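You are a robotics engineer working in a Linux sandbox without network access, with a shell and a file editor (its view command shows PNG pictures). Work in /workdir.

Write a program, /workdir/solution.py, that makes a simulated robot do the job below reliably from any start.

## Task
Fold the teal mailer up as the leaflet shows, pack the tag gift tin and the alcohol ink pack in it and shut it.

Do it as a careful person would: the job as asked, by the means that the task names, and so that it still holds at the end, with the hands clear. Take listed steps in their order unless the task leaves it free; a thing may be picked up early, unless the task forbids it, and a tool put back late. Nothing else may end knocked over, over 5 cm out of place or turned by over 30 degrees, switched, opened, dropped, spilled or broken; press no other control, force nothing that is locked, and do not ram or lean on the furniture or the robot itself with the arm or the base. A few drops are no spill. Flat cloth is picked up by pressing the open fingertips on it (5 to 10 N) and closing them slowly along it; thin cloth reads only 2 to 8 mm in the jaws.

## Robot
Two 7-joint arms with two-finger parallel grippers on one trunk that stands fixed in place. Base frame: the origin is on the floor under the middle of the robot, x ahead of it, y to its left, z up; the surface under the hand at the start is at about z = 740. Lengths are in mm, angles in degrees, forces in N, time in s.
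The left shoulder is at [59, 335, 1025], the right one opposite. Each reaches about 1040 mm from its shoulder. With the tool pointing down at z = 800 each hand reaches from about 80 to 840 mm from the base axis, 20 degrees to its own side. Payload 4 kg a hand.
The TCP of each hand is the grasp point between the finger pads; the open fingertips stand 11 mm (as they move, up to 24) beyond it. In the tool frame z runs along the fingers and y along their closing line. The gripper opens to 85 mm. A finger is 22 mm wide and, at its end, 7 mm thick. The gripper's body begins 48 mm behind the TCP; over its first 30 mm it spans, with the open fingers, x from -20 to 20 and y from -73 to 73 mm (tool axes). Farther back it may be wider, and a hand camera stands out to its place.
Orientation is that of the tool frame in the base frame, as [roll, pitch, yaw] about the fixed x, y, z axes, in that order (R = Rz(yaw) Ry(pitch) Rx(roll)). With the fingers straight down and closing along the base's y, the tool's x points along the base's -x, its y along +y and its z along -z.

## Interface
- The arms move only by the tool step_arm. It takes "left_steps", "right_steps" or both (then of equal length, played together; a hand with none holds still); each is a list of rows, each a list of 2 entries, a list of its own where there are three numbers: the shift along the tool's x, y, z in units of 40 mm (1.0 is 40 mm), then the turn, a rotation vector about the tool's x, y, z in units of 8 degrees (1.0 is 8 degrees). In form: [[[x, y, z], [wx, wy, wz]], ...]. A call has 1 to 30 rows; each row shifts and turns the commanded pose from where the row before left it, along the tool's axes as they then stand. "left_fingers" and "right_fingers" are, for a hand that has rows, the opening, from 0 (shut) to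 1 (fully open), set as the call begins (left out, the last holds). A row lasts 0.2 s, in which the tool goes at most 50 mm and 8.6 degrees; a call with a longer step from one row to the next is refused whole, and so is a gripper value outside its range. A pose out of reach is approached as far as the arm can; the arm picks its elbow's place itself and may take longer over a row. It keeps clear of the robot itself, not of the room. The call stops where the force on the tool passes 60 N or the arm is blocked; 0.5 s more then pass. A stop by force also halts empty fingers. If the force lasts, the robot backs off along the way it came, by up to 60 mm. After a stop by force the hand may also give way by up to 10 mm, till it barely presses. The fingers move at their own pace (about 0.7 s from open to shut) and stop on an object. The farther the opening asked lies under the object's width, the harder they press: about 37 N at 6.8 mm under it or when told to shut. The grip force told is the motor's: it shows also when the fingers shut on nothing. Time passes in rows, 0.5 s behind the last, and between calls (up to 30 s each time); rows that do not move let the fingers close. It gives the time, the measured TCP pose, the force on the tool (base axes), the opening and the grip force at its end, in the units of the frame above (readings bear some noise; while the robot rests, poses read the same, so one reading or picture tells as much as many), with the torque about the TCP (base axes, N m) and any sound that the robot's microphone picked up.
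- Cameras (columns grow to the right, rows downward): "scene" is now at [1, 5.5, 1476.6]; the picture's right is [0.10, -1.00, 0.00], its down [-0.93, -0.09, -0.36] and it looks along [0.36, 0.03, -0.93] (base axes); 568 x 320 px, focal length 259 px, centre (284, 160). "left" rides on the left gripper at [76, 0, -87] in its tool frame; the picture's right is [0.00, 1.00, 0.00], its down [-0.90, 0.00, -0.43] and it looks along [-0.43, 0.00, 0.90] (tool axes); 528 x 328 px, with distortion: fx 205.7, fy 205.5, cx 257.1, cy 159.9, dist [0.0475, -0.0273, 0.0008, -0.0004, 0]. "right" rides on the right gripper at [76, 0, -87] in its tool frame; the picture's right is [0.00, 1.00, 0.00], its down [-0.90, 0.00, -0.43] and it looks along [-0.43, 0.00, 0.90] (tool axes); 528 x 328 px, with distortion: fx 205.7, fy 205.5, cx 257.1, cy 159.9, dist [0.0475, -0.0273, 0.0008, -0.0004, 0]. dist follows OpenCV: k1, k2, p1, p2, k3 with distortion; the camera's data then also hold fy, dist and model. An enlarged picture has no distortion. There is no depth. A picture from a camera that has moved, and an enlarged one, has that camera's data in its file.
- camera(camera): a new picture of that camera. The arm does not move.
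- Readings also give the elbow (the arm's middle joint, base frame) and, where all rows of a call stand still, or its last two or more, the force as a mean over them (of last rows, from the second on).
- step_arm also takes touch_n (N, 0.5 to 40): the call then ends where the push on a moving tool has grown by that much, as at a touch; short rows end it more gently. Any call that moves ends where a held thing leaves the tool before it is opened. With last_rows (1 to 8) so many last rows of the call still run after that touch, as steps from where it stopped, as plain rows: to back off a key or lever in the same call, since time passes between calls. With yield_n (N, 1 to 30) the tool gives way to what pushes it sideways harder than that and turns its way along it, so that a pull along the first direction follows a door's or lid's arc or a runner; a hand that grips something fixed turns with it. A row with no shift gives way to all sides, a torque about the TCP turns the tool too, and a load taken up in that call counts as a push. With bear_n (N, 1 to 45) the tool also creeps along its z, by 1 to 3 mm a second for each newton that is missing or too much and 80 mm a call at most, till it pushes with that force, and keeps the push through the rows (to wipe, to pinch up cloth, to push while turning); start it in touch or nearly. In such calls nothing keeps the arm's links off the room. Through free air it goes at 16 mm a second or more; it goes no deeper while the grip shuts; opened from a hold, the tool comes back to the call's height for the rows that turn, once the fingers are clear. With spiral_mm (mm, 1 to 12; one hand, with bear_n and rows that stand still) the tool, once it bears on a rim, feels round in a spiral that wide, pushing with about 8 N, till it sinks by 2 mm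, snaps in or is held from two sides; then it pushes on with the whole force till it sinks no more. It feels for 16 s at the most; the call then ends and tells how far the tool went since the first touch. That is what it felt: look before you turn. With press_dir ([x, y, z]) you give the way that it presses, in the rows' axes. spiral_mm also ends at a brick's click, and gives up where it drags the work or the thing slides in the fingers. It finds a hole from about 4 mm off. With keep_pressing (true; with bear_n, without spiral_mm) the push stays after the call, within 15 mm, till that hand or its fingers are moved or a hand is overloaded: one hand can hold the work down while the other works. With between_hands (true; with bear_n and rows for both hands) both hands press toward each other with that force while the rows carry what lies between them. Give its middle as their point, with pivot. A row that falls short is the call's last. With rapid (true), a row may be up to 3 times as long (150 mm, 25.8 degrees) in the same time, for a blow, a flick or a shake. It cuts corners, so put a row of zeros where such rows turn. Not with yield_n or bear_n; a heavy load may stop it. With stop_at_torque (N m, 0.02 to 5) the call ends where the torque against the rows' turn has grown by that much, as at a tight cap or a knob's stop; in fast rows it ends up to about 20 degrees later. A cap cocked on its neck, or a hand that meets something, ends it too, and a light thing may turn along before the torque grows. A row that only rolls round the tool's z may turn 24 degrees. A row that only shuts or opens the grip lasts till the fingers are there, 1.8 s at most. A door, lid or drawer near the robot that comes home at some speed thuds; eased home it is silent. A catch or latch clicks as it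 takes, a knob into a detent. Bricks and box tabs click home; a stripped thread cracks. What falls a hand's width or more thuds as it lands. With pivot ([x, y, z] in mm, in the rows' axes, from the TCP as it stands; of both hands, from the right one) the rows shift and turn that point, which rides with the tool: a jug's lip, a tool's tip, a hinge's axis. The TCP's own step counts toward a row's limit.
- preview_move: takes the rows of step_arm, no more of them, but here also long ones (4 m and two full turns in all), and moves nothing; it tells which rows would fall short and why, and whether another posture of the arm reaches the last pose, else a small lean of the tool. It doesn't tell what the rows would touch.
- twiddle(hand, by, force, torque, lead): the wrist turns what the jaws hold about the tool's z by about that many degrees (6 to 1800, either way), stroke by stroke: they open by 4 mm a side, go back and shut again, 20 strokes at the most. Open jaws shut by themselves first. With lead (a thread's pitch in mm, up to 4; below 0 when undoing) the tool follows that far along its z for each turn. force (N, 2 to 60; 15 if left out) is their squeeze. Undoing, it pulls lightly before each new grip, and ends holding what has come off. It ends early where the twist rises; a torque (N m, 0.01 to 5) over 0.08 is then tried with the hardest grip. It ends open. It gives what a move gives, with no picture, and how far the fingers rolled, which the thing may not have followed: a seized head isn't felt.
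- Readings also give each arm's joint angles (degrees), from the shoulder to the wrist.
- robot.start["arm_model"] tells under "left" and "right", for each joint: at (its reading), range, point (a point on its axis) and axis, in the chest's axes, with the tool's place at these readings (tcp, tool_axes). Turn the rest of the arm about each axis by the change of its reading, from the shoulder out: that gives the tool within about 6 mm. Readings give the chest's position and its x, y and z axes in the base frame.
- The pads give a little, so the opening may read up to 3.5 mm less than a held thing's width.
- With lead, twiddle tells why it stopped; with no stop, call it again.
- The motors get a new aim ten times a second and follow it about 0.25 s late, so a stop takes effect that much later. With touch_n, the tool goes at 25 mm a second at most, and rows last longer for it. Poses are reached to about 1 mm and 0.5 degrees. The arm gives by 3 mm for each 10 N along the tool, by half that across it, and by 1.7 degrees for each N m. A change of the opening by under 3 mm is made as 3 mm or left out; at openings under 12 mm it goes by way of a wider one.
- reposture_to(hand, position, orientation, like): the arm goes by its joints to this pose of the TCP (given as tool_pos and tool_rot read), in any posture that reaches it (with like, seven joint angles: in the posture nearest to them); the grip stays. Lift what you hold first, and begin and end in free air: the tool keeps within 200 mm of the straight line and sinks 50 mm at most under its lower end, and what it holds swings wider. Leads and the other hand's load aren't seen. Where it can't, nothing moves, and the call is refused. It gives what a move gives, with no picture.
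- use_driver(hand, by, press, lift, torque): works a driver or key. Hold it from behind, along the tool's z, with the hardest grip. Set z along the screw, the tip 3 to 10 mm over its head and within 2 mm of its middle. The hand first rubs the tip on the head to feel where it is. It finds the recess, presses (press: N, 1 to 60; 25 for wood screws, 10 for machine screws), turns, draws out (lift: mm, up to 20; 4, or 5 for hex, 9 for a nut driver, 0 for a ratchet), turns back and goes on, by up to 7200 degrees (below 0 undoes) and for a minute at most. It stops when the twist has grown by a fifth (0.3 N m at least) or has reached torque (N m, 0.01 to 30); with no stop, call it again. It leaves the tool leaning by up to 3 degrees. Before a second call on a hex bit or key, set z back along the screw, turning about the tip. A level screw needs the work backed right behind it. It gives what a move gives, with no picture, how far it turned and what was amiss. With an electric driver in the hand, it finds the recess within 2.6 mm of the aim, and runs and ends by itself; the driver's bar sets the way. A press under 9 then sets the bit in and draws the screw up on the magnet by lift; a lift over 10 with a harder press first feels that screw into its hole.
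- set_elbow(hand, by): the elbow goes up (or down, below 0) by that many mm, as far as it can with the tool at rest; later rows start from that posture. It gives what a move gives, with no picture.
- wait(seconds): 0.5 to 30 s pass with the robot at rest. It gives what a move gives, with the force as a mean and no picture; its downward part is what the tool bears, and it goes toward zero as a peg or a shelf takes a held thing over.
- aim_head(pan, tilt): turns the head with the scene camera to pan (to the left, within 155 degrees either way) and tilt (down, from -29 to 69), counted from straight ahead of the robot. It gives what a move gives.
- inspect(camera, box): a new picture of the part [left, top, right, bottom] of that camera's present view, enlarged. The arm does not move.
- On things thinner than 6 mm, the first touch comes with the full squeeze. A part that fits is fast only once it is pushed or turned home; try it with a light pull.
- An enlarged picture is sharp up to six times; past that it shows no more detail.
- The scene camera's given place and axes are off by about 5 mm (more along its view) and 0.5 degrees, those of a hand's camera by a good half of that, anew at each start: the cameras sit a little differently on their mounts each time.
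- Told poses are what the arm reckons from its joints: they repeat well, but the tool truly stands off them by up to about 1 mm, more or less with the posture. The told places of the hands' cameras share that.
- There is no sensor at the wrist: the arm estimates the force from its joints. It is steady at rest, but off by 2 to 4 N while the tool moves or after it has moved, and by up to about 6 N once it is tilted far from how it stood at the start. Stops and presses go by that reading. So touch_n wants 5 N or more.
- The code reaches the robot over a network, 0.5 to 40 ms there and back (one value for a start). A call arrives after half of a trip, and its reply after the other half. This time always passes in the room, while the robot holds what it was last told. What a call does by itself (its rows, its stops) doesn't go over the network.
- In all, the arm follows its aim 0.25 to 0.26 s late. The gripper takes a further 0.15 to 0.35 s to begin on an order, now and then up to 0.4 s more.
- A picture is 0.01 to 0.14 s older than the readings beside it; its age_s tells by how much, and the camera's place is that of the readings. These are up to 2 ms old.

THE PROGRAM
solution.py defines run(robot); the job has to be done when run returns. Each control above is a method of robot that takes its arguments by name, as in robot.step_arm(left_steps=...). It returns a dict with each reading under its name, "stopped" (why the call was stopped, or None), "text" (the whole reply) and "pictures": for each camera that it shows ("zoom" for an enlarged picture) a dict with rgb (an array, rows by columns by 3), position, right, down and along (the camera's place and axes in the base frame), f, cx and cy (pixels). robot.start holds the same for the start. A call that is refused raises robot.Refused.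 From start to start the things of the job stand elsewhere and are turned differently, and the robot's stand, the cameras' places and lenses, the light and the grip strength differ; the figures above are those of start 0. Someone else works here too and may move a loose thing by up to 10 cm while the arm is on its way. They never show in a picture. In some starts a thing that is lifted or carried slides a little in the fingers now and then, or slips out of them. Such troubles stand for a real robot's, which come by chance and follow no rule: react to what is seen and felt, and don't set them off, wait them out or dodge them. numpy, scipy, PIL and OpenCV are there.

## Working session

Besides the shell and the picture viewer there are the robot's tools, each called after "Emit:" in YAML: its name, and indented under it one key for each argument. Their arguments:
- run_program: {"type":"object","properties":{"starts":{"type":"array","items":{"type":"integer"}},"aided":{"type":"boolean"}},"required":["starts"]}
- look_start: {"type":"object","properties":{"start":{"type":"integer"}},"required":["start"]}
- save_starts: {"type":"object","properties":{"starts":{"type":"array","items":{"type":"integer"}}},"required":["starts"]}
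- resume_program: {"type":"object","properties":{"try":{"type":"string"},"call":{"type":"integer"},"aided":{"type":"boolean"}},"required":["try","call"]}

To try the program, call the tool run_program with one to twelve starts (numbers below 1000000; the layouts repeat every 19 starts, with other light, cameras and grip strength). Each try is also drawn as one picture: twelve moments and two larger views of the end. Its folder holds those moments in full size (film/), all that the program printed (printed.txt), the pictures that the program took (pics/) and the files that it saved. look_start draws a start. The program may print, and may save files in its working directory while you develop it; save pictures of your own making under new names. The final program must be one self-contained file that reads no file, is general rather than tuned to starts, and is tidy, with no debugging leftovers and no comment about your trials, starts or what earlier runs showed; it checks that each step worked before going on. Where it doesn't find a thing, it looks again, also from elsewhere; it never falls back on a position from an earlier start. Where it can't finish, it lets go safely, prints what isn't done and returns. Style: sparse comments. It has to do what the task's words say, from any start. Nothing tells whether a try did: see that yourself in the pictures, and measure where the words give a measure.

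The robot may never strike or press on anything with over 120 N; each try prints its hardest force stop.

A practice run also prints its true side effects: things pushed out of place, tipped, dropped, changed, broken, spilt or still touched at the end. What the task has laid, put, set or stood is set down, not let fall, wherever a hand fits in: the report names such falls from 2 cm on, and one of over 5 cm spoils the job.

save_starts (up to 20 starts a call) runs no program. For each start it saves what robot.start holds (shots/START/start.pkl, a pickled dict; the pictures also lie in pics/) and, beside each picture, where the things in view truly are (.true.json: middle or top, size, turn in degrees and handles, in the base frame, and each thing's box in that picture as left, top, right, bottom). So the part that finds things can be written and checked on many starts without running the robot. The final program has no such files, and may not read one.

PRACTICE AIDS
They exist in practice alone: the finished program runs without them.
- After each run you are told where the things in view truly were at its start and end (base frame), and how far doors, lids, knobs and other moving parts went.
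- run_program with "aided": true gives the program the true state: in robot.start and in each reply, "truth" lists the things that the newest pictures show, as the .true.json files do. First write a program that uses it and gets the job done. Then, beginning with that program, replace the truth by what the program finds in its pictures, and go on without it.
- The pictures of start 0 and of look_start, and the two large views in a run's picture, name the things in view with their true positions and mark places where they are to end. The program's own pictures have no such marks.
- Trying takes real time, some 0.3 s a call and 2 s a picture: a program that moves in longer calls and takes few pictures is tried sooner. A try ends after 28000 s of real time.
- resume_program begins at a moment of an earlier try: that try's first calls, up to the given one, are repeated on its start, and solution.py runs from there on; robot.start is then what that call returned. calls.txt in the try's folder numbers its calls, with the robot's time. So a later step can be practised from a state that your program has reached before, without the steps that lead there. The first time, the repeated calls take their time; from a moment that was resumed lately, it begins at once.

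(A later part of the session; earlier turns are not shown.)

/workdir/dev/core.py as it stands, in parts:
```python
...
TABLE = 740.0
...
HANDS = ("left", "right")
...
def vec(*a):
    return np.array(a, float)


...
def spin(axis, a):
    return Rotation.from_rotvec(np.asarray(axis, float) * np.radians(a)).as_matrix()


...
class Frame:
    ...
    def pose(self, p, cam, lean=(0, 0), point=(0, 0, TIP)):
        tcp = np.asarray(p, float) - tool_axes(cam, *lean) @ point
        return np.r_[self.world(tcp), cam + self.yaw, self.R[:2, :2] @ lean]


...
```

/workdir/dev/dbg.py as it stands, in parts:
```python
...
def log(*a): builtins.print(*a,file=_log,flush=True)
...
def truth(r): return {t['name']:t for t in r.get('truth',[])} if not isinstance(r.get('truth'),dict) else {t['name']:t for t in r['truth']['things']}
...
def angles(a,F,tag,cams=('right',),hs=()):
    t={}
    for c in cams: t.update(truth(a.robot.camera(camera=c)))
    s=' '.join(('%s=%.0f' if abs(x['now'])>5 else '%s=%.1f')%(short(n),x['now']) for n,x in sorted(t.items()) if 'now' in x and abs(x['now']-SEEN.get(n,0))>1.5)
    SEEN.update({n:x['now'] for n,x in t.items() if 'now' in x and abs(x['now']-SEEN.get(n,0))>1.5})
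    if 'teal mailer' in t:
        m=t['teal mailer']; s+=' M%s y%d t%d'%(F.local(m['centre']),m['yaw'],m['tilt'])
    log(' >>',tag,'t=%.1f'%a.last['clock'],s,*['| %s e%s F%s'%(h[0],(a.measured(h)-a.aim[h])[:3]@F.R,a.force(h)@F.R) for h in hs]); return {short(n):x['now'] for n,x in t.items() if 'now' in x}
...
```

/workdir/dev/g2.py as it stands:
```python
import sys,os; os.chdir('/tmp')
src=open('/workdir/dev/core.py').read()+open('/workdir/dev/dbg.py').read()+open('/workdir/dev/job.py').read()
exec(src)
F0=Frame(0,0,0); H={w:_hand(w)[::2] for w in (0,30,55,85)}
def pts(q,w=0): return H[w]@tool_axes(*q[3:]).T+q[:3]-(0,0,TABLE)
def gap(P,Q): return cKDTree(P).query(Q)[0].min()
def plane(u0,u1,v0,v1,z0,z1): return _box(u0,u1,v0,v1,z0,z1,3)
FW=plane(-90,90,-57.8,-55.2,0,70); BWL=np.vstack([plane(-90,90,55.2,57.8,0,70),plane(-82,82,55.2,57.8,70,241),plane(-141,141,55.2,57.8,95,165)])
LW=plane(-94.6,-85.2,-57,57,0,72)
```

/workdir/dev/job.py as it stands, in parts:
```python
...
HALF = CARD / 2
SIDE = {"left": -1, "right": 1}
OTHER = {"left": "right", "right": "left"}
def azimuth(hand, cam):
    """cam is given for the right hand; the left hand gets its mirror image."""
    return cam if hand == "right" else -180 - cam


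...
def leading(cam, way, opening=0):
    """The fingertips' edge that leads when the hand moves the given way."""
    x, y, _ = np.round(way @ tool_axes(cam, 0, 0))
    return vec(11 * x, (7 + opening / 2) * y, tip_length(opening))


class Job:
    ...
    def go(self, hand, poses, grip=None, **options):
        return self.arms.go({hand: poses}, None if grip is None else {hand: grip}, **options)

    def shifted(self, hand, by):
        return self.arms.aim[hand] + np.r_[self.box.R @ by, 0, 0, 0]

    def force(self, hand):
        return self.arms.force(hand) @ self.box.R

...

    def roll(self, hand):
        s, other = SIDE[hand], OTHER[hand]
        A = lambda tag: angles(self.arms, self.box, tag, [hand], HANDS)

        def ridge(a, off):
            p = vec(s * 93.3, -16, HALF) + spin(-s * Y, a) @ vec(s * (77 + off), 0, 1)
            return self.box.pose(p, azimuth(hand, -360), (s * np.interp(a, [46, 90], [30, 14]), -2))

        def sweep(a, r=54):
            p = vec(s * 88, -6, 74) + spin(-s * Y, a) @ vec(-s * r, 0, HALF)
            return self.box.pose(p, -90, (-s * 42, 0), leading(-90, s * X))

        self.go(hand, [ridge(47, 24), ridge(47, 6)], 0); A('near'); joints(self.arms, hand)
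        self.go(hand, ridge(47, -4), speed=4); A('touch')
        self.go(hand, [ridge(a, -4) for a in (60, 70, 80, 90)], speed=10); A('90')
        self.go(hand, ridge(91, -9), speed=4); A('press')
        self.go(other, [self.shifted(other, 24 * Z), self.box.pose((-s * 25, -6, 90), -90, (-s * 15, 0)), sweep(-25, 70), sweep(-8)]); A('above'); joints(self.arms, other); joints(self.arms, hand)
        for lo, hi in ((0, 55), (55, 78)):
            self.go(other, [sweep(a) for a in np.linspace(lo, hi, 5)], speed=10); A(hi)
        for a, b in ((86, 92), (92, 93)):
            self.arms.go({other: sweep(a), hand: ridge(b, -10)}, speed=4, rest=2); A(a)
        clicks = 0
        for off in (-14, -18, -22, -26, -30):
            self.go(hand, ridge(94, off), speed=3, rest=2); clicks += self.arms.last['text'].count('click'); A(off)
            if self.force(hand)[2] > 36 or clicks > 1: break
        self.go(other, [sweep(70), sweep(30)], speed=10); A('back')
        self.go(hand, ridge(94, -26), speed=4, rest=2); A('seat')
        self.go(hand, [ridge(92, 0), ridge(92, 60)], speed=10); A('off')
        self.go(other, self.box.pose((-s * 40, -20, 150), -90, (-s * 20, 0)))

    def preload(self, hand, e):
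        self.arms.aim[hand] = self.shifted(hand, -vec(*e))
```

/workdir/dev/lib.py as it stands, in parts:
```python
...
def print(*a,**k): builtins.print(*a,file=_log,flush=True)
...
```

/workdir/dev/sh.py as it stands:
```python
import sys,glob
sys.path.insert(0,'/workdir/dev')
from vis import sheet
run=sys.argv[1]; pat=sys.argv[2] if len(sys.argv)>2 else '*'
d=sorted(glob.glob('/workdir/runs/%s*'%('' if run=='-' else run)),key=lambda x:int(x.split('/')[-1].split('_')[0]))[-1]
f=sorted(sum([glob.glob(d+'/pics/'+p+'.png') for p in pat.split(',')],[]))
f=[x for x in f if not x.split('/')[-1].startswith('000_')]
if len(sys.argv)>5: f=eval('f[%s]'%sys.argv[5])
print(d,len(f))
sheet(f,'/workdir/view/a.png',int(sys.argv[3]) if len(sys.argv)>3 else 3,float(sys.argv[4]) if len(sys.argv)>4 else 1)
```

```bash
cd /workdir; dev/lg
```

```text
== fold_side("right")
hold t=296.9 | l e[-0.7 1.7 11.1] F[-3.8 -1.4 21.7] w0.0 j42,113
 J left [10 52 -39 97 40 42 113] el [387 279 1284]
 pry felt 10.4 lag 5.2 depth 2.8
 >> pried t=303.4 BW=89 FW=89 LBE=83 LFE=85 RBE=83 RFE=85 RIW=45 RWT=11 M[0. 0. 1.] y-90 t0 | r e[3.1 -0.4 2.6] F[6.5 0.2 7.4]
 >> free t=304.3 RIW=18 RWT=-0.1 M[0. 0. 1.] y-90 t0
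 >> 180 t=309.8 RIW=154 RWT=26 M[0. 0. 1.] y-90 t0 | r e[-1.8 -2.2 6. ] F[2.3 -2.5 13.3]
 >> rest t=317.4 RIW=91 RWT=12 M[0. 0. 1.] y-90 t0
 pry felt 5.9 lag 3.3 depth 4.2
 >> pried t=323.3 ROW=51 RWT=14 M[0. 0. 1.] y-90 t0 | r e[0.6 -1.9 -0.3] F[2.3 0.6 -0.2]
 >> free t=324.2 ROW=19 RWT=12 M[0. 0. 1.] y-90 t0
 >> 88 t=328.3 BW=86 RBE=89 RFE=89 ROW=89 M[0. 0. 1.] y-90 t0 | r e[-0.4 -1.8 0.4] F[1.2 -0.9 -1.3]
 >> rest t=333.3 RBE=83 RFE=86 ROW=48 M[0. 0. 1.] y-90 t0 | r e[-1.2 -2. 0.3] F[-0.4 0.9 -0.1]
 >> near t=334.8 M[0. 0. 1.] y-90 t0 | l e[-0.1 1.9 10.7] F[-3. -0.2 22.5] | r e[-0.7 -1. 0.4] F[1.6 -2.2 -1.1]
 J right [-19 40 -33 117 -21 25 -77] el [310 -423 1350]
 >> touch t=336.0 RIW=100 RWT=15 M[0. 0. 1.] y-90 t0 | l e[-0.1 1.9 10.7] F[-2.7 0.3 22.4] | r e[1.8 -1.9 2.7] F[7.3 -3.6 6.2]
 >> 90 t=338.1 RBE=90 RFE=90 RIW=97 ROW=90 M[0. 0. 1.] y-90 t0 | l e[-0.1 1.9 10.6] F[-2.6 0.1 22.3] | r e[-0.9 -1.5 3.2] F[2.8 -1.7 5.1]
 >> press t=339.1 RWT=18 M[0. 0. 1.] y-90 t0 | l e[-0.1 1.9 10.7] F[-2.6 0.3 22. ] | r e[-0.7 -1.2 8. ] F[5.5 -4.8 14.4]
 >> above t=341.4 M[0. 0. 1.] y-90 t0 | l e[-0.2 -0.9 -0.4] F[-0.7 0.8 0.5] | r e[-0.8 -1.2 8. ] F[4.7 -4. 14.7]
 J left [-19 60 -61 110 34 18 133] el [399 459 1238]
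 J right [16 32 -11 109 -12 32 -105] el [275 -275 1382]
 >> 55 t=343.7 RIW=123 RWT=20 M[0. 0. 1.] y-90 t0 | l e[-0.7 -0.8 -0.9] F[-2.1 1.3 0.1] | r e[-1. -1.2 7.9] F[4. -3.7 14.2]
 NEAR t=343.7 hands 16 mm at row 4/5
 >> 78 t=345.3 RIW=132 RWT=31 M[0. 0. 2.] y-90 t0 | l e[-2.7 -1.3 -1.9] F[-4.1 2. 0.5] | r e[-2.2 -1.2 7.5] F[1.7 -3.2 13.8]
 NEAR t=345.3 hands 8 mm at row 2/4
 >> 86 t=346.6 RIW=127 RWT=44 M[0. 0. 2.] y-90 t0 | l e[-2.8 -1. -2.5] F[-4.3 1.9 -1.5] | r e[-2.2 -1.4 7.8] F[0.1 -2.6 13.7]
 NEAR t=346.6 hands 1 mm at row 2/4
 >> 92 t=347.9 RIW=123 RWT=54 M[0. 0. 2.] y-90 t0 | l e[-3.4 -0.8 -3.1] F[-4.7 1.4 -2.5] | r e[-1.8 -1.1 7.2] F[1.1 -2.5 13.6]
 NEAR t=347.9 hands 2 mm at row 2/4
 >> -14 t=349.3 RIW=107 RWT=74 M[0. 0. 1.] y-90 t0 | l e[-1.6 -0.8 -1.7] F[-3.1 2.1 -2.2] | r e[-2.6 -1.3 9.7] F[2. -3.5 19.6]
 NEAR t=349.3 hands 3 mm at row 2/4
 >> -18 t=350.6 RIW=104 RWT=76 M[0. 0. 1.] y-90 t0 | l e[-1.7 -0.8 -1.5] F[-3.1 2.2 -2.2] | r e[-2.9 -1.3 13.4] F[1.8 -5.1 25.5]
 NEAR t=350.6 hands 3 mm at row 2/4
 >> -22 t=351.9 RIW=101 RWT=79 M[0. 0. 1.] y-90 t0 | l e[-1.7 -0.8 -1.5] F[-3.2 2.5 -2.4] | r e[-3.3 -1.2 17.2] F[3. -7.2 33.6]
 NEAR t=351.9 hands 4 mm at row 0/4
 TEXT t=353.3 heard: click, click
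 >> -26 t=353.3 M[0. 0. 1.] y-90 t0 | l e[-1.7 -0.8 -1.3] F[-3.3 2.5 -2.1] | r e[-3.7 -1.2 20.8] F[4.5 -9.5 41.8]
 NEAR t=353.3 hands 11 mm at row 0/7
 >> back t=356.0 M[0. 1. 1.] y-90 t0 | l e[-1.1 -0.7 -1.4] F[0.9 1.1 -1.3] | r e[-3.7 -1. 20.8] F[4.3 -9.1 41.5]
 >> seat t=357.1 M[0. 1. 1.] y-90 t0 | l e[-1.1 -0.7 -1.4] F[1.1 0.9 -1.3] | r e[-3.7 -0.9 20.8] F[4.2 -9. 41.5]
 >> off t=359.4 BW=88 M[2. -0. 1.] y-90 t0 | l e[-1.1 -0.2 -1.8] F[0.9 0.9 -1.2] | r e[-1.3 -1.5 0.9] F[0.7 -0.8 -1.1]
== fold_side("left")
hold t=379.0 | r e[0. 2.6 11.6] F[4.9 -2.3 20.7] w0.0 j42,113
 J right [13 53 -38 94 39 42 113] el [386 -261 1282]
 pry felt 10.5 lag 7.3 depth 2.7
 >> pried t=385.6 M[-0. -1. 1.] y-90 t0 | l e[0. -1.3 1. ] F[-0.6 0.7 -0.2]
 >> free t=386.5 M[-0. -1. 1.] y-90 t0
 pry felt 6.8 lag 4.8 depth 4.8
 >> pried t=392.2 LIW=44 LWT=11 M[-0. -1. 1.] y-90 t0 | l e[-4.3 -0.7 3.7] F[-7.2 -0.4 5.9]
 >> free t=393.1 LIW=17 LWT=-0.4 M[-0. -1. 1.] y-90 t0
 >> 180 t=398.6 LIW=154 LWT=26 M[-0. -1. 1.] y-90 t0 | l e[1.3 -0.4 5.5] F[0.9 0.2 11.1]
 >> rest t=406.3 LIW=91 LWT=12 M[-0. -1. 1.] y-90 t0
 pry felt 3.2 lag 2.6 depth 5.7
 >> pried t=412.2 LBE=85 LOW=49 M[-0. -1. 1.] y-90 t0 | l e[-2.7 -1. 1.7] F[-2.3 -0.3 1.6]
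 >> free t=413.1 LOW=18 M[-0. -1. 1.] y-90 t0
 >> 88 t=417.1 LBE=89 LOW=88 M[-0. -1. 1.] y-90 t0 | l e[-0.1 -1.3 0.6] F[-1.9 0.4 0.3]
 >> rest t=422.1 LBE=84 LOW=47 M[-0. -1. 1.] y-90 t0 | l e[0. -1.8 0.6] F[1.7 1. -0.2]
 >> near t=423.8 M[-0. -1. 1.] y-90 t0 | l e[-0.5 -0.6 1.2] F[-0.8 0.8 0.3] | r e[-0.8 2.6 11.8] F[3.3 -2.7 20. ]
 J left [-24 40 -35 117 -18 25 -78] el [303 444 1349]
 >> touch t=424.9 LIW=93 M[-0. -1. 1.] y-90 t0 | l e[-1.9 -0.7 2.7] F[-3.9 0. 3.5] | r e[-0.8 2.6 11.8] F[3.3 -2.6 20. ]
 >> 90 t=427.1 LBE=89 LOW=89 LWT=14 M[-0. -1. 1.] y-90 t0 | l e[-0. 0.1 2.9] F[0. 1.5 4.2] | r e[-0.8 2.6 11.8] F[3. -2.6 19.9]
 >> press t=428.0 M[-0. -1. 1.] y-90 t0 | l e[0.8 0. 7.6] F[0.2 -1.2 13.7] | r e[-0.8 2.6 11.8] F[3.2 -2.4 19.7]
 >> above t=431.1 M[-0. -1. 1.] y-90 t0 | l e[0.8 0. 7.5] F[0.5 -1.3 13.8] | r e[-0.1 -0.3 0.4] F[1.8 -3.4 -1.8]
 J right [-16 60 -60 108 32 17 133] el [405 -440 1240]
 J left [11 32 -14 111 -9 31 -105] el [277 293 1384]
 >> 55 t=433.4 LIW=126 LWT=17 M[-0. -1. 1.] y-90 t0 | l e[0.7 0.1 7.3] F[0.4 -1.3 13.2] | r e[-0.4 -0.3 0.4] F[2.5 -2.6 -0.6]
 NEAR t=433.4 hands 16 mm at row 4/5
 >> 78 t=435.0 LIW=133 LOW=90 LWT=29 M[-0. -1. 4.] y-90 t2 | l e[0.6 0.1 7.2] F[0.2 -1.1 12.7] | r e[2.9 -0.6 -0.6] F[6.8 -2.3 -2.5]
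 NEAR t=435.0 hands 8 mm at row 2/4
 >> 86 t=436.3 LIW=129 LWT=40 M[-2. 0. 1.] y-89 t0 | l e[0.5 0.6 7.9] F[-0.5 -1.5 13.2] | r e[3.1 -0.2 -1.2] F[6. -3.8 -2.3]
 NEAR t=436.3 hands 1 mm at row 2/4
 >> 92 t=437.6 LIW=124 LWT=51 M[-2. 0. 1.] y-89 t0 | l e[0.1 0.8 7. ] F[-0.3 -1.5 12.5] | r e[3. -0.2 -2. ] F[6.2 -2.1 -3.3]
 NEAR t=437.6 hands 2 mm at row 2/4
 >> -14 t=439.0 LIW=106 LWT=74 M[-2. 0. 1.] y-89 t0 | l e[1. 0.7 8.9] F[0.3 -2.7 17.3] | r e[0.2 -0.8 0.1] F[1.9 -2.4 -3.1]
 NEAR t=439.0 hands 2 mm at row 0/4
 >> -18 t=440.3 LIW=103 LWT=78 M[-2. 0. 1.] y-89 t0 | l e[1.4 0.7 12.5] F[-0.8 -4.4 24.7] | r e[0.3 -0.9 0.1] F[1.9 -2.4 -3.1]
 NEAR t=440.3 hands 3 mm at row 0/4
 TEXT t=441.6 heard: click, click
 >> -22 t=441.6 LIW=101 LWT=80 M[-2. 0. 1.] y-89 t0 | l e[1.6 0.9 16.6] F[-0.5 -6. 32.4] | r e[0.3 -1. 0.2] F[1.9 -2.3 -2.9]
 NEAR t=441.6 hands 10 mm at row 0/7
 >> back t=443.6 M[-2. 0. 1.] y-90 t0 | l e[1.6 1. 16.6] F[-0.4 -5.9 32.6] | r e[-0. -0.7 -0.1] F[1.8 -2.4 -1.4]
 >> seat t=444.9 M[-2. 0. 1.] y-90 t0 | l e[1.9 0.9 20.6] F[-0.9 -5.7 38. ] | r e[0.2 -1. -0.1] F[1.7 -2.9 -1.7]
 >> off t=447.3 M[-4. -2. 1.] y-89 t0 | l e[-0.1 -1.8 1.3] F[0.3 0.7 -1.9] | r e[0.2 -0.5 -0.4] F[1.6 -2.9 -1.6]
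== stand_by()
```

```bash
cd /workdir; cat > /tmp/c1.py <<'E'
exec(open('/workdir/dev/g2.py').read())
def ridge(a,off,v,lx,ly,t): return F0.pose(vec(93.3,v,HALF)+spin(-Y,a)@vec(77+off,0,t),-360,(lx,ly))
def sweep(a,v,lx,ly,r=54): return F0.pose(vec(88,v,74)+spin(-Y,a)@vec(-r,0,HALF),-90,(lx,ly),leading(-90,X))
for vb,lxb,lyb,t,va,lxa,lya,r0 in [(-16,14,-2,1,-6,-42,0,54),(-16,2,-2,-2,-6,-50,0,54),(-16,2,-2,-2,-6,-50,0,58),(-28,2,-2,-2,-4,-50,0,58),(-28,2,-2,-2,-4,-46,0,58),(-22,3,-2,-2,-4,-54,0,58),(-22,3,-6,-2,-2,-50,0,58)]:
    B=pts(ridge(93,-5,vb,lxb,lyb,t)); r=[]
    for a in (0,30,55,78,88):
        A=pts(sweep(a,va,lxa,lya,r0)); r.append((gap(A,B),gap(A,BWL),gap(A,FW),gap(A,LW*[1,1,1]),A[:,2].min()))
    r=np.array(r); print((vb,lxb,lyb,t,va,lxa,lya,r0),'hands',r[:,0],'A-lid %.0f A-FW %.0f A-LW %.0f z %.0f'%tuple(r[:,1:].min(0)),'B-lid %.0f'%gap(B,BWL))
E
python3 /tmp/c1.py
```

```text
(-16, 14, -2, 1, -6, -42, 0, 54) hands [48.8 47.6 33.8 14.1  5.2] A-lid 15 A-FW 23 A-LW 15 z 15 B-lid 12
(-16, 2, -2, -2, -6, -50, 0, 54) hands [51.4 49.6 42.8 23.3 14.5] A-lid 15 A-FW 13 A-LW 10 z 12 B-lid 12
(-16, 2, -2, -2, -6, -50, 0, 58) hands [55.3 53.6 45.  24.9 15.7] A-lid 15 A-FW 9 A-LW 8 z 8 B-lid 12
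(-28, 2, -2, -2, -4, -50, 0, 58) hands [55.7 54.1 45.1 25.3 16.2] A-lid 13 A-FW 9 A-LW 8 z 8 B-lid 24
(-28, 2, -2, -2, -4, -46, 0, 58) hands [54.9 53.3 41.2 21.3 12.1] A-lid 13 A-FW 14 A-LW 10 z 10 B-lid 24
(-22, 3, -2, -2, -4, -54, 0, 58) hands [55.7 54.7 48.9 29.2 20.3] A-lid 13 A-FW 1 A-LW 1 z 7 B-lid 18
(-22, 3, -6, -2, -2, -50, 0, 58) hands [55.6 54.2 45.1 25.2 16. ] A-lid 11 A-FW 9 A-LW 8 z 8 B-lid 25
```

```bash
cd /workdir; python3 - <<'E'
s=open('dev/job.py').read()
a=s.index("    def roll(self, hand):"); b=s.index("    def preload")
new='''    def roll(self, hand):
        s, other = SIDE[hand], OTHER[hand]
        A = lambda tag: angles(self.arms, self.box, tag, [hand], HANDS)

        def ridge(a, off):
            p = vec(s * 93.3, -18, HALF) + spin(-s * Y, a) @ vec(s * (77 + off), 0, -1)
            return self.box.pose(p, azimuth(hand, -360), (s * np.interp(a, [46, 90], [30, 1]), -2))

        def sweep(a, r=54):
            p = vec(s * 88, -5, 74) + spin(-s * Y, a) @ vec(-s * r, 0, HALF)
            return self.box.pose(p, -90, (-s * np.interp(a, [55, 85], [42, 48]), 0), leading(-90, s * X))

        self.go(hand, [ridge(47, 24), ridge(47, 6)], 0)
        self.go(hand, ridge(47, -4), speed=4); A('touch')
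        self.go(hand, [ridge(a, -4) for a in (60, 70, 80, 90)], speed=10); A('90')
        self.go(hand, ridge(90.5, -10), speed=4); A('press')
        self.go(other, [self.shifted(other, 24 * Z), self.box.pose((-s * 25, -6, 90), -90, (-s * 15, 0)), sweep(-25, 70), sweep(-8)])
        self.go(other, [sweep(a) for a in np.linspace(0, 76, 9)], speed=10); A(76)
        for a, b, off in ((84, 92, -13), (90, 93, -16)):
            self.arms.go({other: sweep(a), hand: ridge(b, off)}, speed=4, rest=2); A(a)
        clicks = 0
        for off in (-19, -23, -27, -30):
            self.go(hand, ridge(93.5, off), speed=3, rest=2); clicks += self.arms.last['text'].count('click'); A(off)
            if self.force(hand)[2] > 36 or clicks > 1: break
        self.go(other, [sweep(70), sweep(30)], speed=10); A('back')
        self.go(hand, ridge(93.5, -27), speed=4, rest=2); A('seat')
        self.go(hand, [self.shifted(hand, Z * z) for z in (25, 90)], speed=15); A('off')
        self.go(other, self.box.pose((-s * 40, -20, 150), -90, (-s * 20, 0)))

'''
s=s[:a]+new+s[b:]
open('dev/job.py','w').write(s)
E
dev/mk 'fold_side("right")' 'fold_side("left")' 'stand_by()'
```

```text
(no output)
```

Emit:
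resume_program:
  try: "044_start10"
  call: 179
  aided: true

```text
start 10: the program ran to its end; ended at 453 s after 135 calls; force stops 0; side effects: none; picture: runs/050_start10/film.png
truly, at the start (base frame, mm): teal mailer middle [390.0, 22.0, 741.0], turned -80.0 degrees; tag gift tin middle [386.0, 327.0, 748.0], turned -40.0 degrees; teal mailer inside top [393.0, 23.0, 743.0], turned -80.0 degrees; alcohol ink pack middle [401.0, -374.0, 754.0], turned -28.0 degrees; teal mailer left back ear middle [458.0, 151.0, 741.0], turned to 0.0 degrees (shut 90.0, open 0.0); teal mailer left lid wing middle [549.0, 159.0, 741.0], turned to 0.0 degrees (shut 90.0, open 0.0); teal mailer left inner wall middle [355.0, 222.0, 741.0], turned to 0.0 degrees (shut 90.0, open 0.0); teal mailer left wall top middle [361.0, 186.0, 741.0], turned to 0.0 degrees (shut 90.0, open 0.0); teal mailer left outer wall middle [368.0, 148.0, 741.0], turned to -0.0 degrees (shut 90.0, open 0.0); teal mailer right inner wall middle [424.0, -178.0, 741.0], turned to 0.0 degrees (shut 90.0, open 0.0); teal mailer right wall top middle [418.0, -141.0, 741.0], turned to 0.0 degrees (shut 90.0, open 0.0); teal mailer right back ear middle [498.0, -76.0, 741.0], turned to 0.0 degrees (shut 90.0, open 0.0); teal mailer back wall middle [479.0, 38.0, 741.0], turned to -0.0 degrees (shut 90.0, open 0.0); teal mailer lid middle [567.0, 53.0, 741.0], turned to -0.0 degrees (shut 90.0, open 0.0); teal mailer right outer wall middle [411.0, -104.0, 741.0], turned to -0.0 degrees (shut 90.0, open 0.0); teal mailer right lid wing middle [586.0, -53.0, 741.0], turned to 0.0 degrees (shut 90.0, open 0.0)
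truly, at the end (base frame, mm): teal mailer middle [471.0, 11.0, 741.0], turned -90.0 degrees; tag gift tin middle [386.0, 327.0, 748.0], turned -40.0 degrees; teal mailer inside top [475.0, 11.0, 743.0], turned -90.0 degrees; alcohol ink pack middle [401.0, -374.0, 754.0], turned -28.0 degrees; teal mailer left wall top middle [471.0, 148.0, 799.0], turned to 34.5 degrees (shut 90.0, open 0.0); teal mailer left lid wing middle [537.0, 119.0, 865.0], turned to 0.0 degrees (shut 90.0, open 0.0); teal mailer right wall top middle [471.0, -128.0, 797.0], turned to 35.5 degrees (shut 90.0, open 0.0); teal mailer left inner wall middle [471.0, 115.0, 809.0], turned to 82.1 degrees (shut 90.0, open 0.0); teal mailer right lid wing middle [536.0, -96.0, 865.0], turned to 1.0 degrees (shut 90.0, open 0.0); teal mailer right inner wall middle [471.0, -95.0, 807.0], turned to 83.6 degrees (shut 90.0, open 0.0); teal mailer left outer wall middle [471.0, 126.0, 769.0], turned to 51.6 degrees (shut 90.0, open 0.0); teal mailer left front ear middle [438.0, 103.0, 776.0], turned to 85.3 degrees (shut 90.0, open 0.0); teal mailer right outer wall middle [471.0, -105.0, 768.0], turned to 49.0 degrees (shut 90.0, open 0.0); teal mailer right front ear middle [437.0, -81.0, 776.0], turned to 85.5 degrees (shut 90.0, open 0.0); teal mailer left back ear middle [505.0, 104.0, 776.0], turned to 83.7 degrees (shut 90.0, open 0.0); teal mailer tuck flap middle [544.0, 11.0, 951.0], turned to -0.2 degrees (shut 90.0, open 0.0)
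truly, parts that move: teal mailer left back ear turns from 90 (shut) to 0 (open) degrees: 0 at the start, 0 to 90 on the way, 83.7 at the end; teal mailer left lid wing turns from 90 (shut) to 0 (open) degrees: 0 at the start, 0 to 0 on the way, 0 at the end; teal mailer left inner wall turns from 90 (shut) to 0 (open) degrees: 0 at the start, 0 to 154.3 on the way, 82.1 at the end; teal mailer left wall top turns from 90 (shut) to 0 (open) degrees: 0 at the start, -0.3 to 69.3 on the way, 34.5 at the end; teal mailer left outer wall turns from 90 (shut) to 0 (open) degrees: -0 at the start, -0.1 to 90.4 on the way, 51.6 at the end; teal mailer right inner wall turns from 90 (shut) to 0 (open) degrees: 0 at the start, 0 to 154.3 on the way, 83.6 at the end; teal mailer right wall top turns from 90 (shut) to 0 (open) degrees: 0 at the start, -0.4 to 72.8 on the way, 35.5 at the end; teal mailer right back ear turns from 90 (shut) to 0 (open) degrees: 0 at the start, 0 to 90.1 on the way, 83.2 at the end
```

```bash
cd /workdir; dev/lg | grep -v -e '^ J' -e pry -e free -e pried -e ' 180 ' -e ' rest '; tail -3 runs/050*/calls.txt
```

```text
== fold_side("right")
hold t=296.9 | l e[-0.5 1.7 11.3] F[-2.8 -0.2 22.2] w0.0 j41,112
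 >> 88 t=334.8 BW=86 RBE=89 RFE=89 ROW=89 M[0. 0. 1.] y-90 t0 | r e[-0.6 -1.6 0.4] F[2.3 -1.2 0.1]
 >> touch t=342.5 RIW=102 RWT=16 M[0. 0. 1.] y-90 t0 | l e[0. 1.8 11.3] F[-2.5 0.3 22.2] | r e[2.4 -1.4 3. ] F[8.3 -3.5 6.5]
 >> 90 t=344.8 RBE=90 RFE=90 RIW=100 ROW=90 M[0. 0. 1.] y-90 t0 | l e[0. 1.8 11.3] F[-2.3 0.4 22.1] | r e[-0.7 -0.9 3.4] F[2. -0.4 4.8]
 >> press t=345.7 RWT=21 M[0. 0. 1.] y-90 t0 | l e[0. 1.8 11.3] F[-2.5 0.6 21.9] | r e[-0.8 -0.8 8.5] F[4.4 -3.7 16. ]
 >> 76 t=350.4 RIW=133 RWT=28 M[0. 0. 2.] y-90 t0 | l e[-2.4 -0.9 -1. ] F[-3.2 0.2 0.8] | r e[-2.1 -0.8 8.3] F[1.5 -2.1 14.2]
 NEAR t=350.4 hands 16 mm at row 2/4
 >> 84 t=351.7 RIW=113 RWT=59 M[0. 0. 1.] y-90 t0 | l e[-0.7 -1.4 -0.6] F[-0.5 1. 0.1] | r e[-3. -0.8 9.2] F[0.2 -2. 16.3]
 NEAR t=351.7 hands 10 mm at row 2/4
 >> 90 t=353.1 RIW=100 RWT=73 M[0. 0. 1.] y-90 t0 | l e[-4.7 -1.5 -0.4] F[-7.5 -0.3 3. ] | r e[-1.6 -0.8 11. ] F[2.8 -1.8 20.3]
 NEAR t=353.1 hands 10 mm at row 2/4
 >> -19 t=354.4 M[0. 0. 1.] y-90 t0 | l e[-4.7 -1.5 -0.4] F[-7.4 0. 2.8] | r e[-1.3 -0.7 13.9] F[4. -3.4 26.1]
 NEAR t=354.4 hands 10 mm at row 0/4
 >> -23 t=355.8 M[0. 0. 1.] y-90 t0 | l e[-4.7 -1.4 -0.4] F[-7.2 0.2 2.5] | r e[-1.6 -0.7 17.8] F[4.9 -4.9 31.9]
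 NEAR t=355.8 hands 9 mm at row 2/4
 >> -27 t=357.1 M[0. 0. 1.] y-90 t0 | l e[-4.7 -1.3 -0.4] F[-6.8 0.4 2.4] | r e[-2. -0.6 21.8] F[5.1 -6.9 39.4]
 NEAR t=357.1 hands 16 mm at row 0/6
 >> back t=358.8 M[0. 0. 1.] y-90 t0 | l e[-0.6 -1.3 -0.3] F[1.1 1.9 -1.2] | r e[-3.1 -0.5 21.6] F[3.9 -6.1 38.4]
 >> seat t=360.0 M[0. 0. 1.] y-90 t0 | l e[-0.9 -1.4 -0.3] F[1.2 1.6 -0.7] | r e[-3.1 -0.5 21.6] F[3.9 -6. 38.5]
 >> off t=361.9 RBE=83 RFE=86 RIW=81 ROW=52 RWT=36 M[0. 0. 1.] y-90 t0 | l e[-0.8 -0.9 -0.7] F[1.2 1.6 -0.7] | r e[-0.1 -2.1 0.8] F[0.1 -1. -0.1]
== fold_side("left")
hold t=380.0 | r e[0.3 2.8 11.4] F[4.1 -1.8 21. ] w0.0 j40,120
 >> 88 t=412.7 FW=87 LBE=89 LOW=88 M[0. 0. 1.] y-90 t0 | l e[0.1 0.6 0.2] F[-1.1 0.8 -0.1]
 >> touch t=420.4 LIW=100 LWT=14 M[-1. 0. 1.] y-90 t0 | l e[-2.6 0.7 2.9] F[-5.5 -0.6 7.6] | r e[-0.4 2.9 11.2] F[4.6 -2.5 19.9]
 >> 90 t=422.8 LBE=90 LOW=90 LWT=16 M[-1. 0. 1.] y-90 t0 | l e[0.1 0.7 2.5] F[-0.8 0.6 5.8] | r e[-0.4 2.9 11.2] F[4.5 -2.6 19.9]
 >> press t=423.7 LWT=18 M[-1. 0. 1.] y-90 t0 | l e[0.7 0.9 8.2] F[-1.9 -0.7 15.3] | r e[-0.4 2.9 11.2] F[4.5 -2.3 19.8]
 >> 76 t=428.4 LIW=134 LWT=27 M[-1. 0. 2.] y-90 t0 | l e[1.6 1.1 7.7] F[-0.7 -0.8 15.2] | r e[2. 0.6 0.9] F[4.2 -3.6 -1.4]
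 NEAR t=428.4 hands 16 mm at row 2/4
 >> 84 t=429.7 LIW=126 LWT=44 M[-1. 0. 2.] y-90 t0 | l e[1.9 1.1 9.8] F[0.1 -1.8 18.8] | r e[1.2 0.8 0.3] F[4. -2.6 -2.7]
 NEAR t=429.7 hands 10 mm at row 2/4
 >> 90 t=431.1 LIW=109 LWT=69 M[-1. 0. 1.] y-90 t0 | l e[2.2 1. 10.7] F[-0.2 -2. 20.1] | r e[0.4 0.5 1.4] F[4.2 -3.7 -2.6]
 NEAR t=431.1 hands 9 mm at row 2/4
 >> -19 t=432.4 M[-1. 0. 1.] y-90 t0 | l e[2.2 1. 13.6] F[-1.3 -4. 27.2] | r e[0.4 0.7 1.6] F[4.2 -3.5 -2.7]
 NEAR t=432.4 hands 10 mm at row 0/4
 >> -23 t=433.7 LFE=90 M[-1. 0. 1.] y-90 t0 | l e[2.6 1.1 17.6] F[-1.5 -6.1 34.8] | r e[0.5 0.7 1.6] F[4.4 -3. -2.8]
 NEAR t=433.7 hands 9 mm at row 2/4
 >> -27 t=435.1 M[-1. 0. 1.] y-90 t0 | l e[2.9 1.1 21.5] F[-2.7 -7.7 40.6] | r e[0.5 0.7 1.7] F[4.4 -2.6 -2.6]
 NEAR t=435.1 hands 16 mm at row 0/6
 >> back t=437.6 M[-1. 0. 1.] y-90 t0 | l e[2.9 1.3 21.5] F[-2.6 -7.4 40.5] | r e[-0. 0.4 0.7] F[1.7 -2. -0.5]
 >> seat t=438.7 M[-1. 0. 1.] y-90 t0 | l e[3.1 1.4 21.5] F[-2.5 -7.3 40.3] | r e[-0.1 0.8 1.1] F[1.8 -1.7 -0.8]
 >> off t=440.7 LBE=84 LFE=85 LIW=82 LOW=52 LWT=34 M[0. 0. 1.] y-90 t0 | l e[-0.1 0.9 0.5] F[0.5 0.4 -0.6] | r e[-0. 1.3 0.7] F[1.7 -1.5 -0.6]
== stand_by()
312 444.2 s step_arm
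313 450.9 s step_arm
314 452.6 s step_arm
```

```bash
cd /workdir; python3 - <<'E'
s=open('dev/job.py').read()
a=s.index("        self.go(hand, ridge(90.5, -10), speed=4)"); b=s.index("        self.go(other, [sweep(70), sweep(30)]")
new='''        self.go(hand, ridge(90.5, -8), speed=4); A('press')
        self.go(other, [self.shifted(other, 24 * Z), self.box.pose((-s * 25, -6, 90), -90, (-s * 15, 0)), sweep(-25, 70), sweep(-8)])
        self.go(other, [sweep(a) for a in np.linspace(0, 76, 9)], speed=10); A(76)
        clicks = 0
        for home in (94, 96, 98):
            self.arms.go({other: sweep(home), hand: ridge(93, -9)}, speed=4, rest=2); A(home)
            for off in (-13, -17, -21, -25):
                self.arms.go({other: sweep(home + 1), hand: ridge(94, off)}, speed=3, rest=2); clicks += self.arms.last['text'].count('click'); A(off)
                if clicks > 1: break
            if clicks > 1: break
'''
s=s[:a]+new+s[b:]
s=s.replace("ridge(93.5, -27)","ridge(94, -26)")
open('dev/job.py','w').write(s)
E
dev/mk 'fold_side("right")' 'fold_side("left")' 'stand_by()'
```

```text
(no output)
```

Emit:
resume_program:
  try: "044_start10"
  call: 179
  aided: true

```text
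start 10: the program ran to its end; ended at 440 s after 118 calls; force stops 0; side effects: none; picture: runs/051_start10/film.png
truly, at the start (base frame, mm): teal mailer middle [390.0, 22.0, 741.0], turned -80.0 degrees; tag gift tin middle [386.0, 327.0, 748.0], turned -40.0 degrees; teal mailer inside top [393.0, 23.0, 743.0], turned -80.0 degrees; alcohol ink pack middle [401.0, -374.0, 754.0], turned -28.0 degrees; teal mailer left back ear middle [458.0, 151.0, 741.0], turned to 0.0 degrees (shut 90.0, open 0.0); teal mailer left lid wing middle [549.0, 159.0, 741.0], turned to 0.0 degrees (shut 90.0, open 0.0); teal mailer left inner wall middle [355.0, 222.0, 741.0], turned to 0.0 degrees (shut 90.0, open 0.0); teal mailer left wall top middle [361.0, 186.0, 741.0], turned to 0.0 degrees (shut 90.0, open 0.0); teal mailer left outer wall middle [368.0, 148.0, 741.0], turned to -0.0 degrees (shut 90.0, open 0.0); teal mailer right inner wall middle [424.0, -178.0, 741.0], turned to 0.0 degrees (shut 90.0, open 0.0); teal mailer right wall top middle [418.0, -141.0, 741.0], turned to 0.0 degrees (shut 90.0, open 0.0); teal mailer right back ear middle [498.0, -76.0, 741.0], turned to 0.0 degrees (shut 90.0, open 0.0); teal mailer back wall middle [479.0, 38.0, 741.0], turned to -0.0 degrees (shut 90.0, open 0.0); teal mailer lid middle [567.0, 53.0, 741.0], turned to -0.0 degrees (shut 90.0, open 0.0); teal mailer right outer wall middle [411.0, -104.0, 741.0], turned to -0.0 degrees (shut 90.0, open 0.0); teal mailer right lid wing middle [586.0, -53.0, 741.0], turned to 0.0 degrees (shut 90.0, open 0.0)
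truly, at the end (base frame, mm): teal mailer middle [474.0, 13.0, 741.0], turned -90.0 degrees; tag gift tin middle [386.0, 327.0, 748.0], turned -40.0 degrees; teal mailer inside top [478.0, 13.0, 743.0], turned -90.0 degrees; alcohol ink pack middle [401.0, -374.0, 754.0], turned -28.0 degrees; teal mailer left lid wing middle [533.0, 121.0, 865.0], turned to 0.0 degrees (shut 90.0, open 0.0); teal mailer left wall top middle [474.0, 104.0, 811.0], turned to 88.7 degrees (shut 90.0, open 0.0); teal mailer right lid wing middle [532.0, -94.0, 865.0], turned to 1.0 degrees (shut 90.0, open 0.0); teal mailer right wall top middle [473.0, -77.0, 811.0], turned to 88.1 degrees (shut 90.0, open 0.0); teal mailer left outer wall middle [474.0, 107.0, 776.0], turned to 89.6 degrees (shut 90.0, open 0.0); teal mailer left inner wall middle [474.0, 100.0, 777.0], turned to 90.7 degrees (shut 90.0, open 0.0); teal mailer left back ear middle [506.0, 103.0, 775.0], turned to 89.5 degrees (shut 90.0, open 0.0); teal mailer right outer wall middle [473.0, -80.0, 776.0], turned to 89.6 degrees (shut 90.0, open 0.0); teal mailer right inner wall middle [473.0, -73.0, 777.0], turned to 91.3 degrees (shut 90.0, open 0.0); teal mailer tuck flap middle [536.0, 13.0, 951.0], turned to -0.2 degrees (shut 90.0, open 0.0); teal mailer lid middle [533.0, 13.0, 865.0], turned to -0.8 degrees (shut 90.0, open 0.0); teal mailer front wall middle [417.0, 13.0, 776.0], turned to 89.1 degrees (shut 90.0, open 0.0)
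truly, parts that move: teal mailer left back ear turns from 90 (shut) to 0 (open) degrees: 0 at the start, 0 to 90.2 on the way, 89.5 at the end; teal mailer left lid wing turns from 90 (shut) to 0 (open) degrees: 0 at the start, 0 to 0 on the way, 0 at the end; teal mailer left inner wall turns from 90 (shut) to 0 (open) degrees: 0 at the start, 0 to 154.3 on the way, 90.7 at the end; teal mailer left wall top turns from 90 (shut) to 0 (open) degrees: 0 at the start, -0.6 to 89.7 on the way, 88.7 at the end; teal mailer left outer wall turns from 90 (shut) to 0 (open) degrees: -0 at the start, -0.1 to 90.5 on the way, 89.6 at the end; teal mailer right inner wall turns from 90 (shut) to 0 (open) degrees: 0 at the start, 0 to 154.3 on the way, 91.3 at the end; teal mailer right wall top turns from 90 (shut) to 0 (open) degrees: 0 at the start, -0.4 to 89.4 on the way, 88.1 at the end; teal mailer right back ear turns from 90 (shut) to 0 (open) degrees: 0 at the start, 0 to 90.1 on the way, 89.5 at the end
```

```bash
cd /workdir; dev/lg | grep -v -e '^ J' -e pry -e free -e pried -e ' 180 ' -e ' rest ' -e NEAR -e touch -e ' 88 '; tail -1 runs/051*/calls.txt
```

```text
== fold_side("right")
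hold t=296.9 | l e[-0.3 2. 11.3] F[-3. -1.9 22.8] w0.0 j42,113
 >> 90 t=338.4 RBE=90 RFE=90 RIW=100 ROW=90 M[0. 0. 1.] y-90 t0 | l e[0.1 2.1 11.4] F[-2.1 -0.2 22. ] | r e[-0.4 -0.7 3. ] F[1.9 1. 5.8]
 >> press t=339.4 RWT=20 M[0. 0. 1.] y-90 t0 | l e[0.1 2.1 11.4] F[-2.2 0.1 21.9] | r e[-0.3 -0.7 6.6] F[3.2 -0.9 12.9]
 >> 76 t=344.0 RIW=133 RWT=28 M[0. 0. 1.] y-90 t0 | l e[-2.2 -1.3 -0.2] F[-3.1 1.3 1.4] | r e[-1.6 -1. 6.3] F[1.1 0.6 10.8]
 >> 94 t=346.0 RIW=123 RWT=54 M[2. 1. 1.] y-91 t0 | l e[-3.3 -0.6 -2.5] F[-4.2 1.4 -2. ] | r e[-0.8 -0.5 5.8] F[2.9 -0.3 11.1]
 TEXT t=347.3 heard: click, click
 >> -13 t=347.3 RIW=101 RWT=80 M[2. 1. 1.] y-91 t0 | l e[-2.3 -0.1 -2. ] F[-3.7 1.6 -1.3] | r e[-1.4 -0.6 7.4] F[2.8 -2. 15.4]
 >> back t=349.3 M[2. 1. 1.] y-91 t0 | l e[-1. -1.4 -0.8] F[-0.1 0.8 -0.2] | r e[-1.4 -0.6 7.4] F[2.6 -2. 15.3]
 >> seat t=351.0 RIW=91 RWT=89 M[2. 1. 1.] y-91 t0 | l e[-0.7 -1.6 -0.8] F[-0.2 0.8 -0.4] | r e[-2.7 -0.7 19.3] F[5.1 -6.3 36.7]
 >> off t=352.9 BW=88 M[2. 1. 1.] y-91 t0 | l e[-0.7 -1.2 -1.1] F[0.2 0.9 -0.1] | r e[-0.1 -1.9 1.5] F[-0.2 1.7 -0.1]
== fold_side("left")
hold t=370.6 | r e[-0.3 2.9 12. ] F[7.2 -2.7 22.3] w0.0 j39,118
 >> 90 t=412.1 LBE=90 LOW=90 M[0. 0. 1.] y-91 t0 | l e[0.8 0.1 2.7] F[0.5 0.5 6.1] | r e[-0.8 3.1 12.5] F[5.3 -2.3 21.5]
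 >> press t=413.1 M[0. 0. 1.] y-91 t0 | l e[1. 0.1 6.5] F[0.3 -1.5 12. ] | r e[-0.8 3.1 12.5] F[5.5 -2.2 21.9]
 >> 76 t=417.7 LIW=134 LWT=27 M[0. 0. 3.] y-91 t1 | l e[1.3 0. 5.7] F[0.6 0.2 10. ] | r e[1.1 0.2 0.5] F[5.9 -3.3 -0.5]
 >> 94 t=419.7 LIW=123 LWT=54 M[-4. 1.9 1. ] y-90 t0 | l e[0.5 0.6 5.4] F[-1.2 0.1 10.6] | r e[1.8 0.2 -1.2] F[5.3 -3.3 -2.9]
 >> -13 t=421.0 LIW=103 LWT=77 M[-4. 1.9 1. ] y-90 t0 | l e[1.2 0.6 7. ] F[-1.1 -0.8 13.8] | r e[0.7 -0.1 0. ] F[4.8 -2.3 -3.4]
 TEXT t=422.3 heard: click, click
 >> -17 t=422.3 LIW=100 LWT=80 M[-4. 1.9 1. ] y-90 t0 | l e[1.4 0.3 10.6] F[-1.8 -2.8 21.8] | r e[0.7 -0.2 0.3] F[4.9 -2.6 -3.2]
 >> back t=424.3 LIW=97 LWT=83 M[-4. 1.9 1. ] y-90 t0 | l e[1.5 0.4 10.4] F[-1.5 -2.3 20.3] | r e[0.4 -1.1 0.7] F[2.9 -2.6 -1.3]
 >> seat t=425.8 LIW=91 LWT=90 M[-4. 1.9 1. ] y-90 t0 | l e[2.5 0.6 18.5] F[-2.5 -6.9 36. ] | r e[0.2 -1. 0.8] F[3.4 -2.6 -1.5]
 >> off t=427.8 M[-4. 1.9 1. ] y-90 t0 | l e[-0. -0.6 0.6] F[1.7 -0.5 -0.1] | r e[0.3 -0.2 0.5] F[3.3 -2.6 -1.5]
== stand_by()
297 439.5 s step_arm
```

```bash
cd /workdir; cat >> dev/job.py <<'E'
    def peek(self):
        t = truth(self.robot.camera(camera='scene'))
        for hand, n in (("left", "tag gift tin"), ("right", "alcohol ink pack")):
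            log(t[n]); c = t[n]['centre']
            self.go(hand, vec(c[0] + 20, c[1], TABLE + 110, -180, 0, 0), 85)
            self.robot.inspect(camera=hand, box=[150, 40, 380, 230])
            self.go(hand, vec(c[0] - 80, c[1], TABLE + 60, -180, -25, 0), 85)
            self.robot.camera(camera=hand)
        log(t['teal mailer inside'])
E
dev/mk 'peek()'
```

```text
(no output)
```

Emit:
resume_program:
  try: "051_start10"
  call: 297
  aided: true

```text
start 10: the program ran to its end; ended at 442 s after 5 calls; force stops 0; side effects: none; picture: runs/052_start10/film.png
truly, at the start (base frame, mm): teal mailer middle [390.0, 22.0, 741.0], turned -80.0 degrees; tag gift tin middle [386.0, 327.0, 748.0], turned -40.0 degrees; teal mailer inside top [393.0, 23.0, 743.0], turned -80.0 degrees; alcohol ink pack middle [401.0, -374.0, 754.0], turned -28.0 degrees; teal mailer left back ear middle [458.0, 151.0, 741.0], turned to 0.0 degrees (shut 90.0, open 0.0); teal mailer left lid wing middle [549.0, 159.0, 741.0], turned to 0.0 degrees (shut 90.0, open 0.0); teal mailer left inner wall middle [355.0, 222.0, 741.0], turned to 0.0 degrees (shut 90.0, open 0.0); teal mailer left wall top middle [361.0, 186.0, 741.0], turned to 0.0 degrees (shut 90.0, open 0.0); teal mailer left outer wall middle [368.0, 148.0, 741.0], turned to -0.0 degrees (shut 90.0, open 0.0); teal mailer right inner wall middle [424.0, -178.0, 741.0], turned to 0.0 degrees (shut 90.0, open 0.0); teal mailer right wall top middle [418.0, -141.0, 741.0], turned to 0.0 degrees (shut 90.0, open 0.0); teal mailer right back ear middle [498.0, -76.0, 741.0], turned to 0.0 degrees (shut 90.0, open 0.0); teal mailer back wall middle [479.0, 38.0, 741.0], turned to -0.0 degrees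 (shut 90.0, open 0.0); teal mailer lid middle [567.0, 53.0, 741.0], turned to -0.0 degrees (shut 90.0, open 0.0); teal mailer right outer wall middle [411.0, -104.0, 741.0], turned to -0.0 degrees (shut 90.0, open 0.0); teal mailer right lid wing middle [586.0, -53.0, 741.0], turned to 0.0 degrees (shut 90.0, open 0.0)
truly, at the end (base frame, mm): teal mailer middle [474.0, 13.0, 741.0], turned -90.0 degrees; tag gift tin middle [386.0, 327.0, 748.0], turned -40.0 degrees; teal mailer inside top [478.0, 13.0, 743.0], turned -90.0 degrees; alcohol ink pack middle [401.0, -374.0, 754.0], turned -28.0 degrees; teal mailer right lid wing middle [532.0, -94.0, 865.0], turned to 1.0 degrees (shut 90.0, open 0.0); teal mailer left front ear middle [442.0, 103.0, 775.0], turned to 89.5 degrees (shut 90.0, open 0.0); teal mailer right wall top middle [473.0, -77.0, 811.0], turned to 88.1 degrees (shut 90.0, open 0.0); teal mailer left wall top middle [474.0, 104.0, 811.0], turned to 88.7 degrees (shut 90.0, open 0.0); teal mailer left outer wall middle [474.0, 107.0, 776.0], turned to 89.6 degrees (shut 90.0, open 0.0); teal mailer left inner wall middle [474.0, 100.0, 777.0], turned to 90.7 degrees (shut 90.0, open 0.0); teal mailer right front ear middle [442.0, -77.0, 775.0], turned to 89.5 degrees (shut 90.0, open 0.0); teal mailer right outer wall middle [473.0, -80.0, 776.0], turned to 89.6 degrees (shut 90.0, open 0.0); teal mailer left back ear middle [506.0, 103.0, 775.0], turned to 89.5 degrees (shut 90.0, open 0.0); teal mailer right inner wall middle [473.0, -73.0, 777.0], turned to 91.3 degrees (shut 90.0, open 0.0); teal mailer left lid wing middle [533.0, 121.0, 865.0], turned to 0.0 degrees (shut 90.0, open 0.0); teal mailer right back ear middle [505.0, -77.0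, 775.0], turned to 89.5 degrees (shut 90.0, open 0.0)
truly, parts that move: teal mailer left back ear turns from 90 (shut) to 0 (open) degrees: 0 at the start, 0 to 90.2 on the way, 89.5 at the end; teal mailer left lid wing turns from 90 (shut) to 0 (open) degrees: 0 at the start, 0 to 0 on the way, 0 at the end; teal mailer left inner wall turns from 90 (shut) to 0 (open) degrees: 0 at the start, 0 to 154.3 on the way, 90.7 at the end; teal mailer left wall top turns from 90 (shut) to 0 (open) degrees: 0 at the start, -0.6 to 89.7 on the way, 88.7 at the end; teal mailer left outer wall turns from 90 (shut) to 0 (open) degrees: -0 at the start, -0.1 to 90.5 on the way, 89.6 at the end; teal mailer right inner wall turns from 90 (shut) to 0 (open) degrees: 0 at the start, 0 to 154.3 on the way, 91.3 at the end; teal mailer right wall top turns from 90 (shut) to 0 (open) degrees: 0 at the start, -0.4 to 89.4 on the way, 88.1 at the end; teal mailer right back ear turns from 90 (shut) to 0 (open) degrees: 0 at the start, 0 to 90.1 on the way, 89.5 at the end
```

```bash
cd /workdir; cat runs/052*/log.txt | cut -c1-600; python3 dev/sh.py 052 '*zoom,*left,*right' 2 1 '-4:'
```

```text
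== peek()
{'name': 'tag gift tin', 'centre': [386.0, 327.0, 748.0], 'size': [117.0, 57.0, 17.0], 'yaw': -40.0, 'tilt': 0, 'foot_top_z': [740.0, 757.0]}
  TEXT t=442.5 left hand out of reach, approached as far as the arm can: row 3 (row 3: joint 4 at its end (1 is at the shoulder); short by 23.0 mm and 5.0 degrees)
ABORT
/workdir/runs/052_start10 1
```

View /workdir/view/a.png

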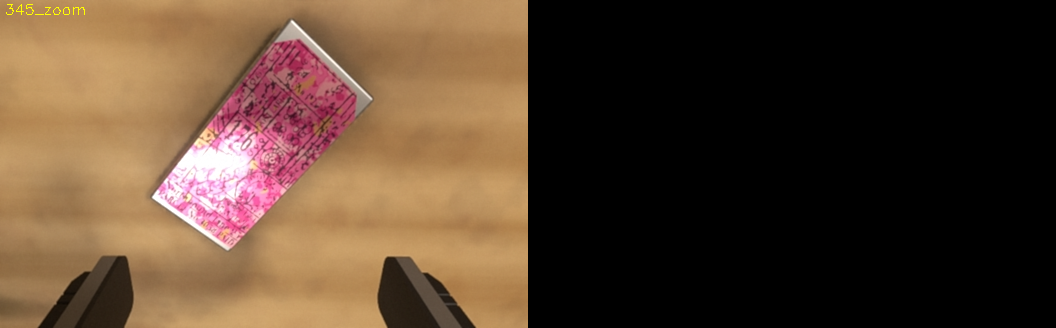

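```bash
cd /workdir; python3 - <<'E'
s=open('dev/job.py').read()
s=s[:s.index("    def peek")]+'''    def peek(self):
        t = truth(self.robot.camera(camera='scene'))
        hand, n = "right", "alcohol ink pack"
        log(t[n]); c = t[n]['centre']; log(t['teal mailer inside'])
        for dx, dy, z, cam in ((20, 0, 110, -180), (40, 60, 70, -270), (-40, 0, 70, -360), (0, -80, 70, -200)):
            self.go(hand, vec(c[0] + dx, c[1] + dy, TABLE + z, cam, 0, 0), 85)
            self.robot.camera(camera=hand)
'''
open('dev/job.py','w').write(s)
E
dev/mk 'peek()'
```

```text
(no output)
```

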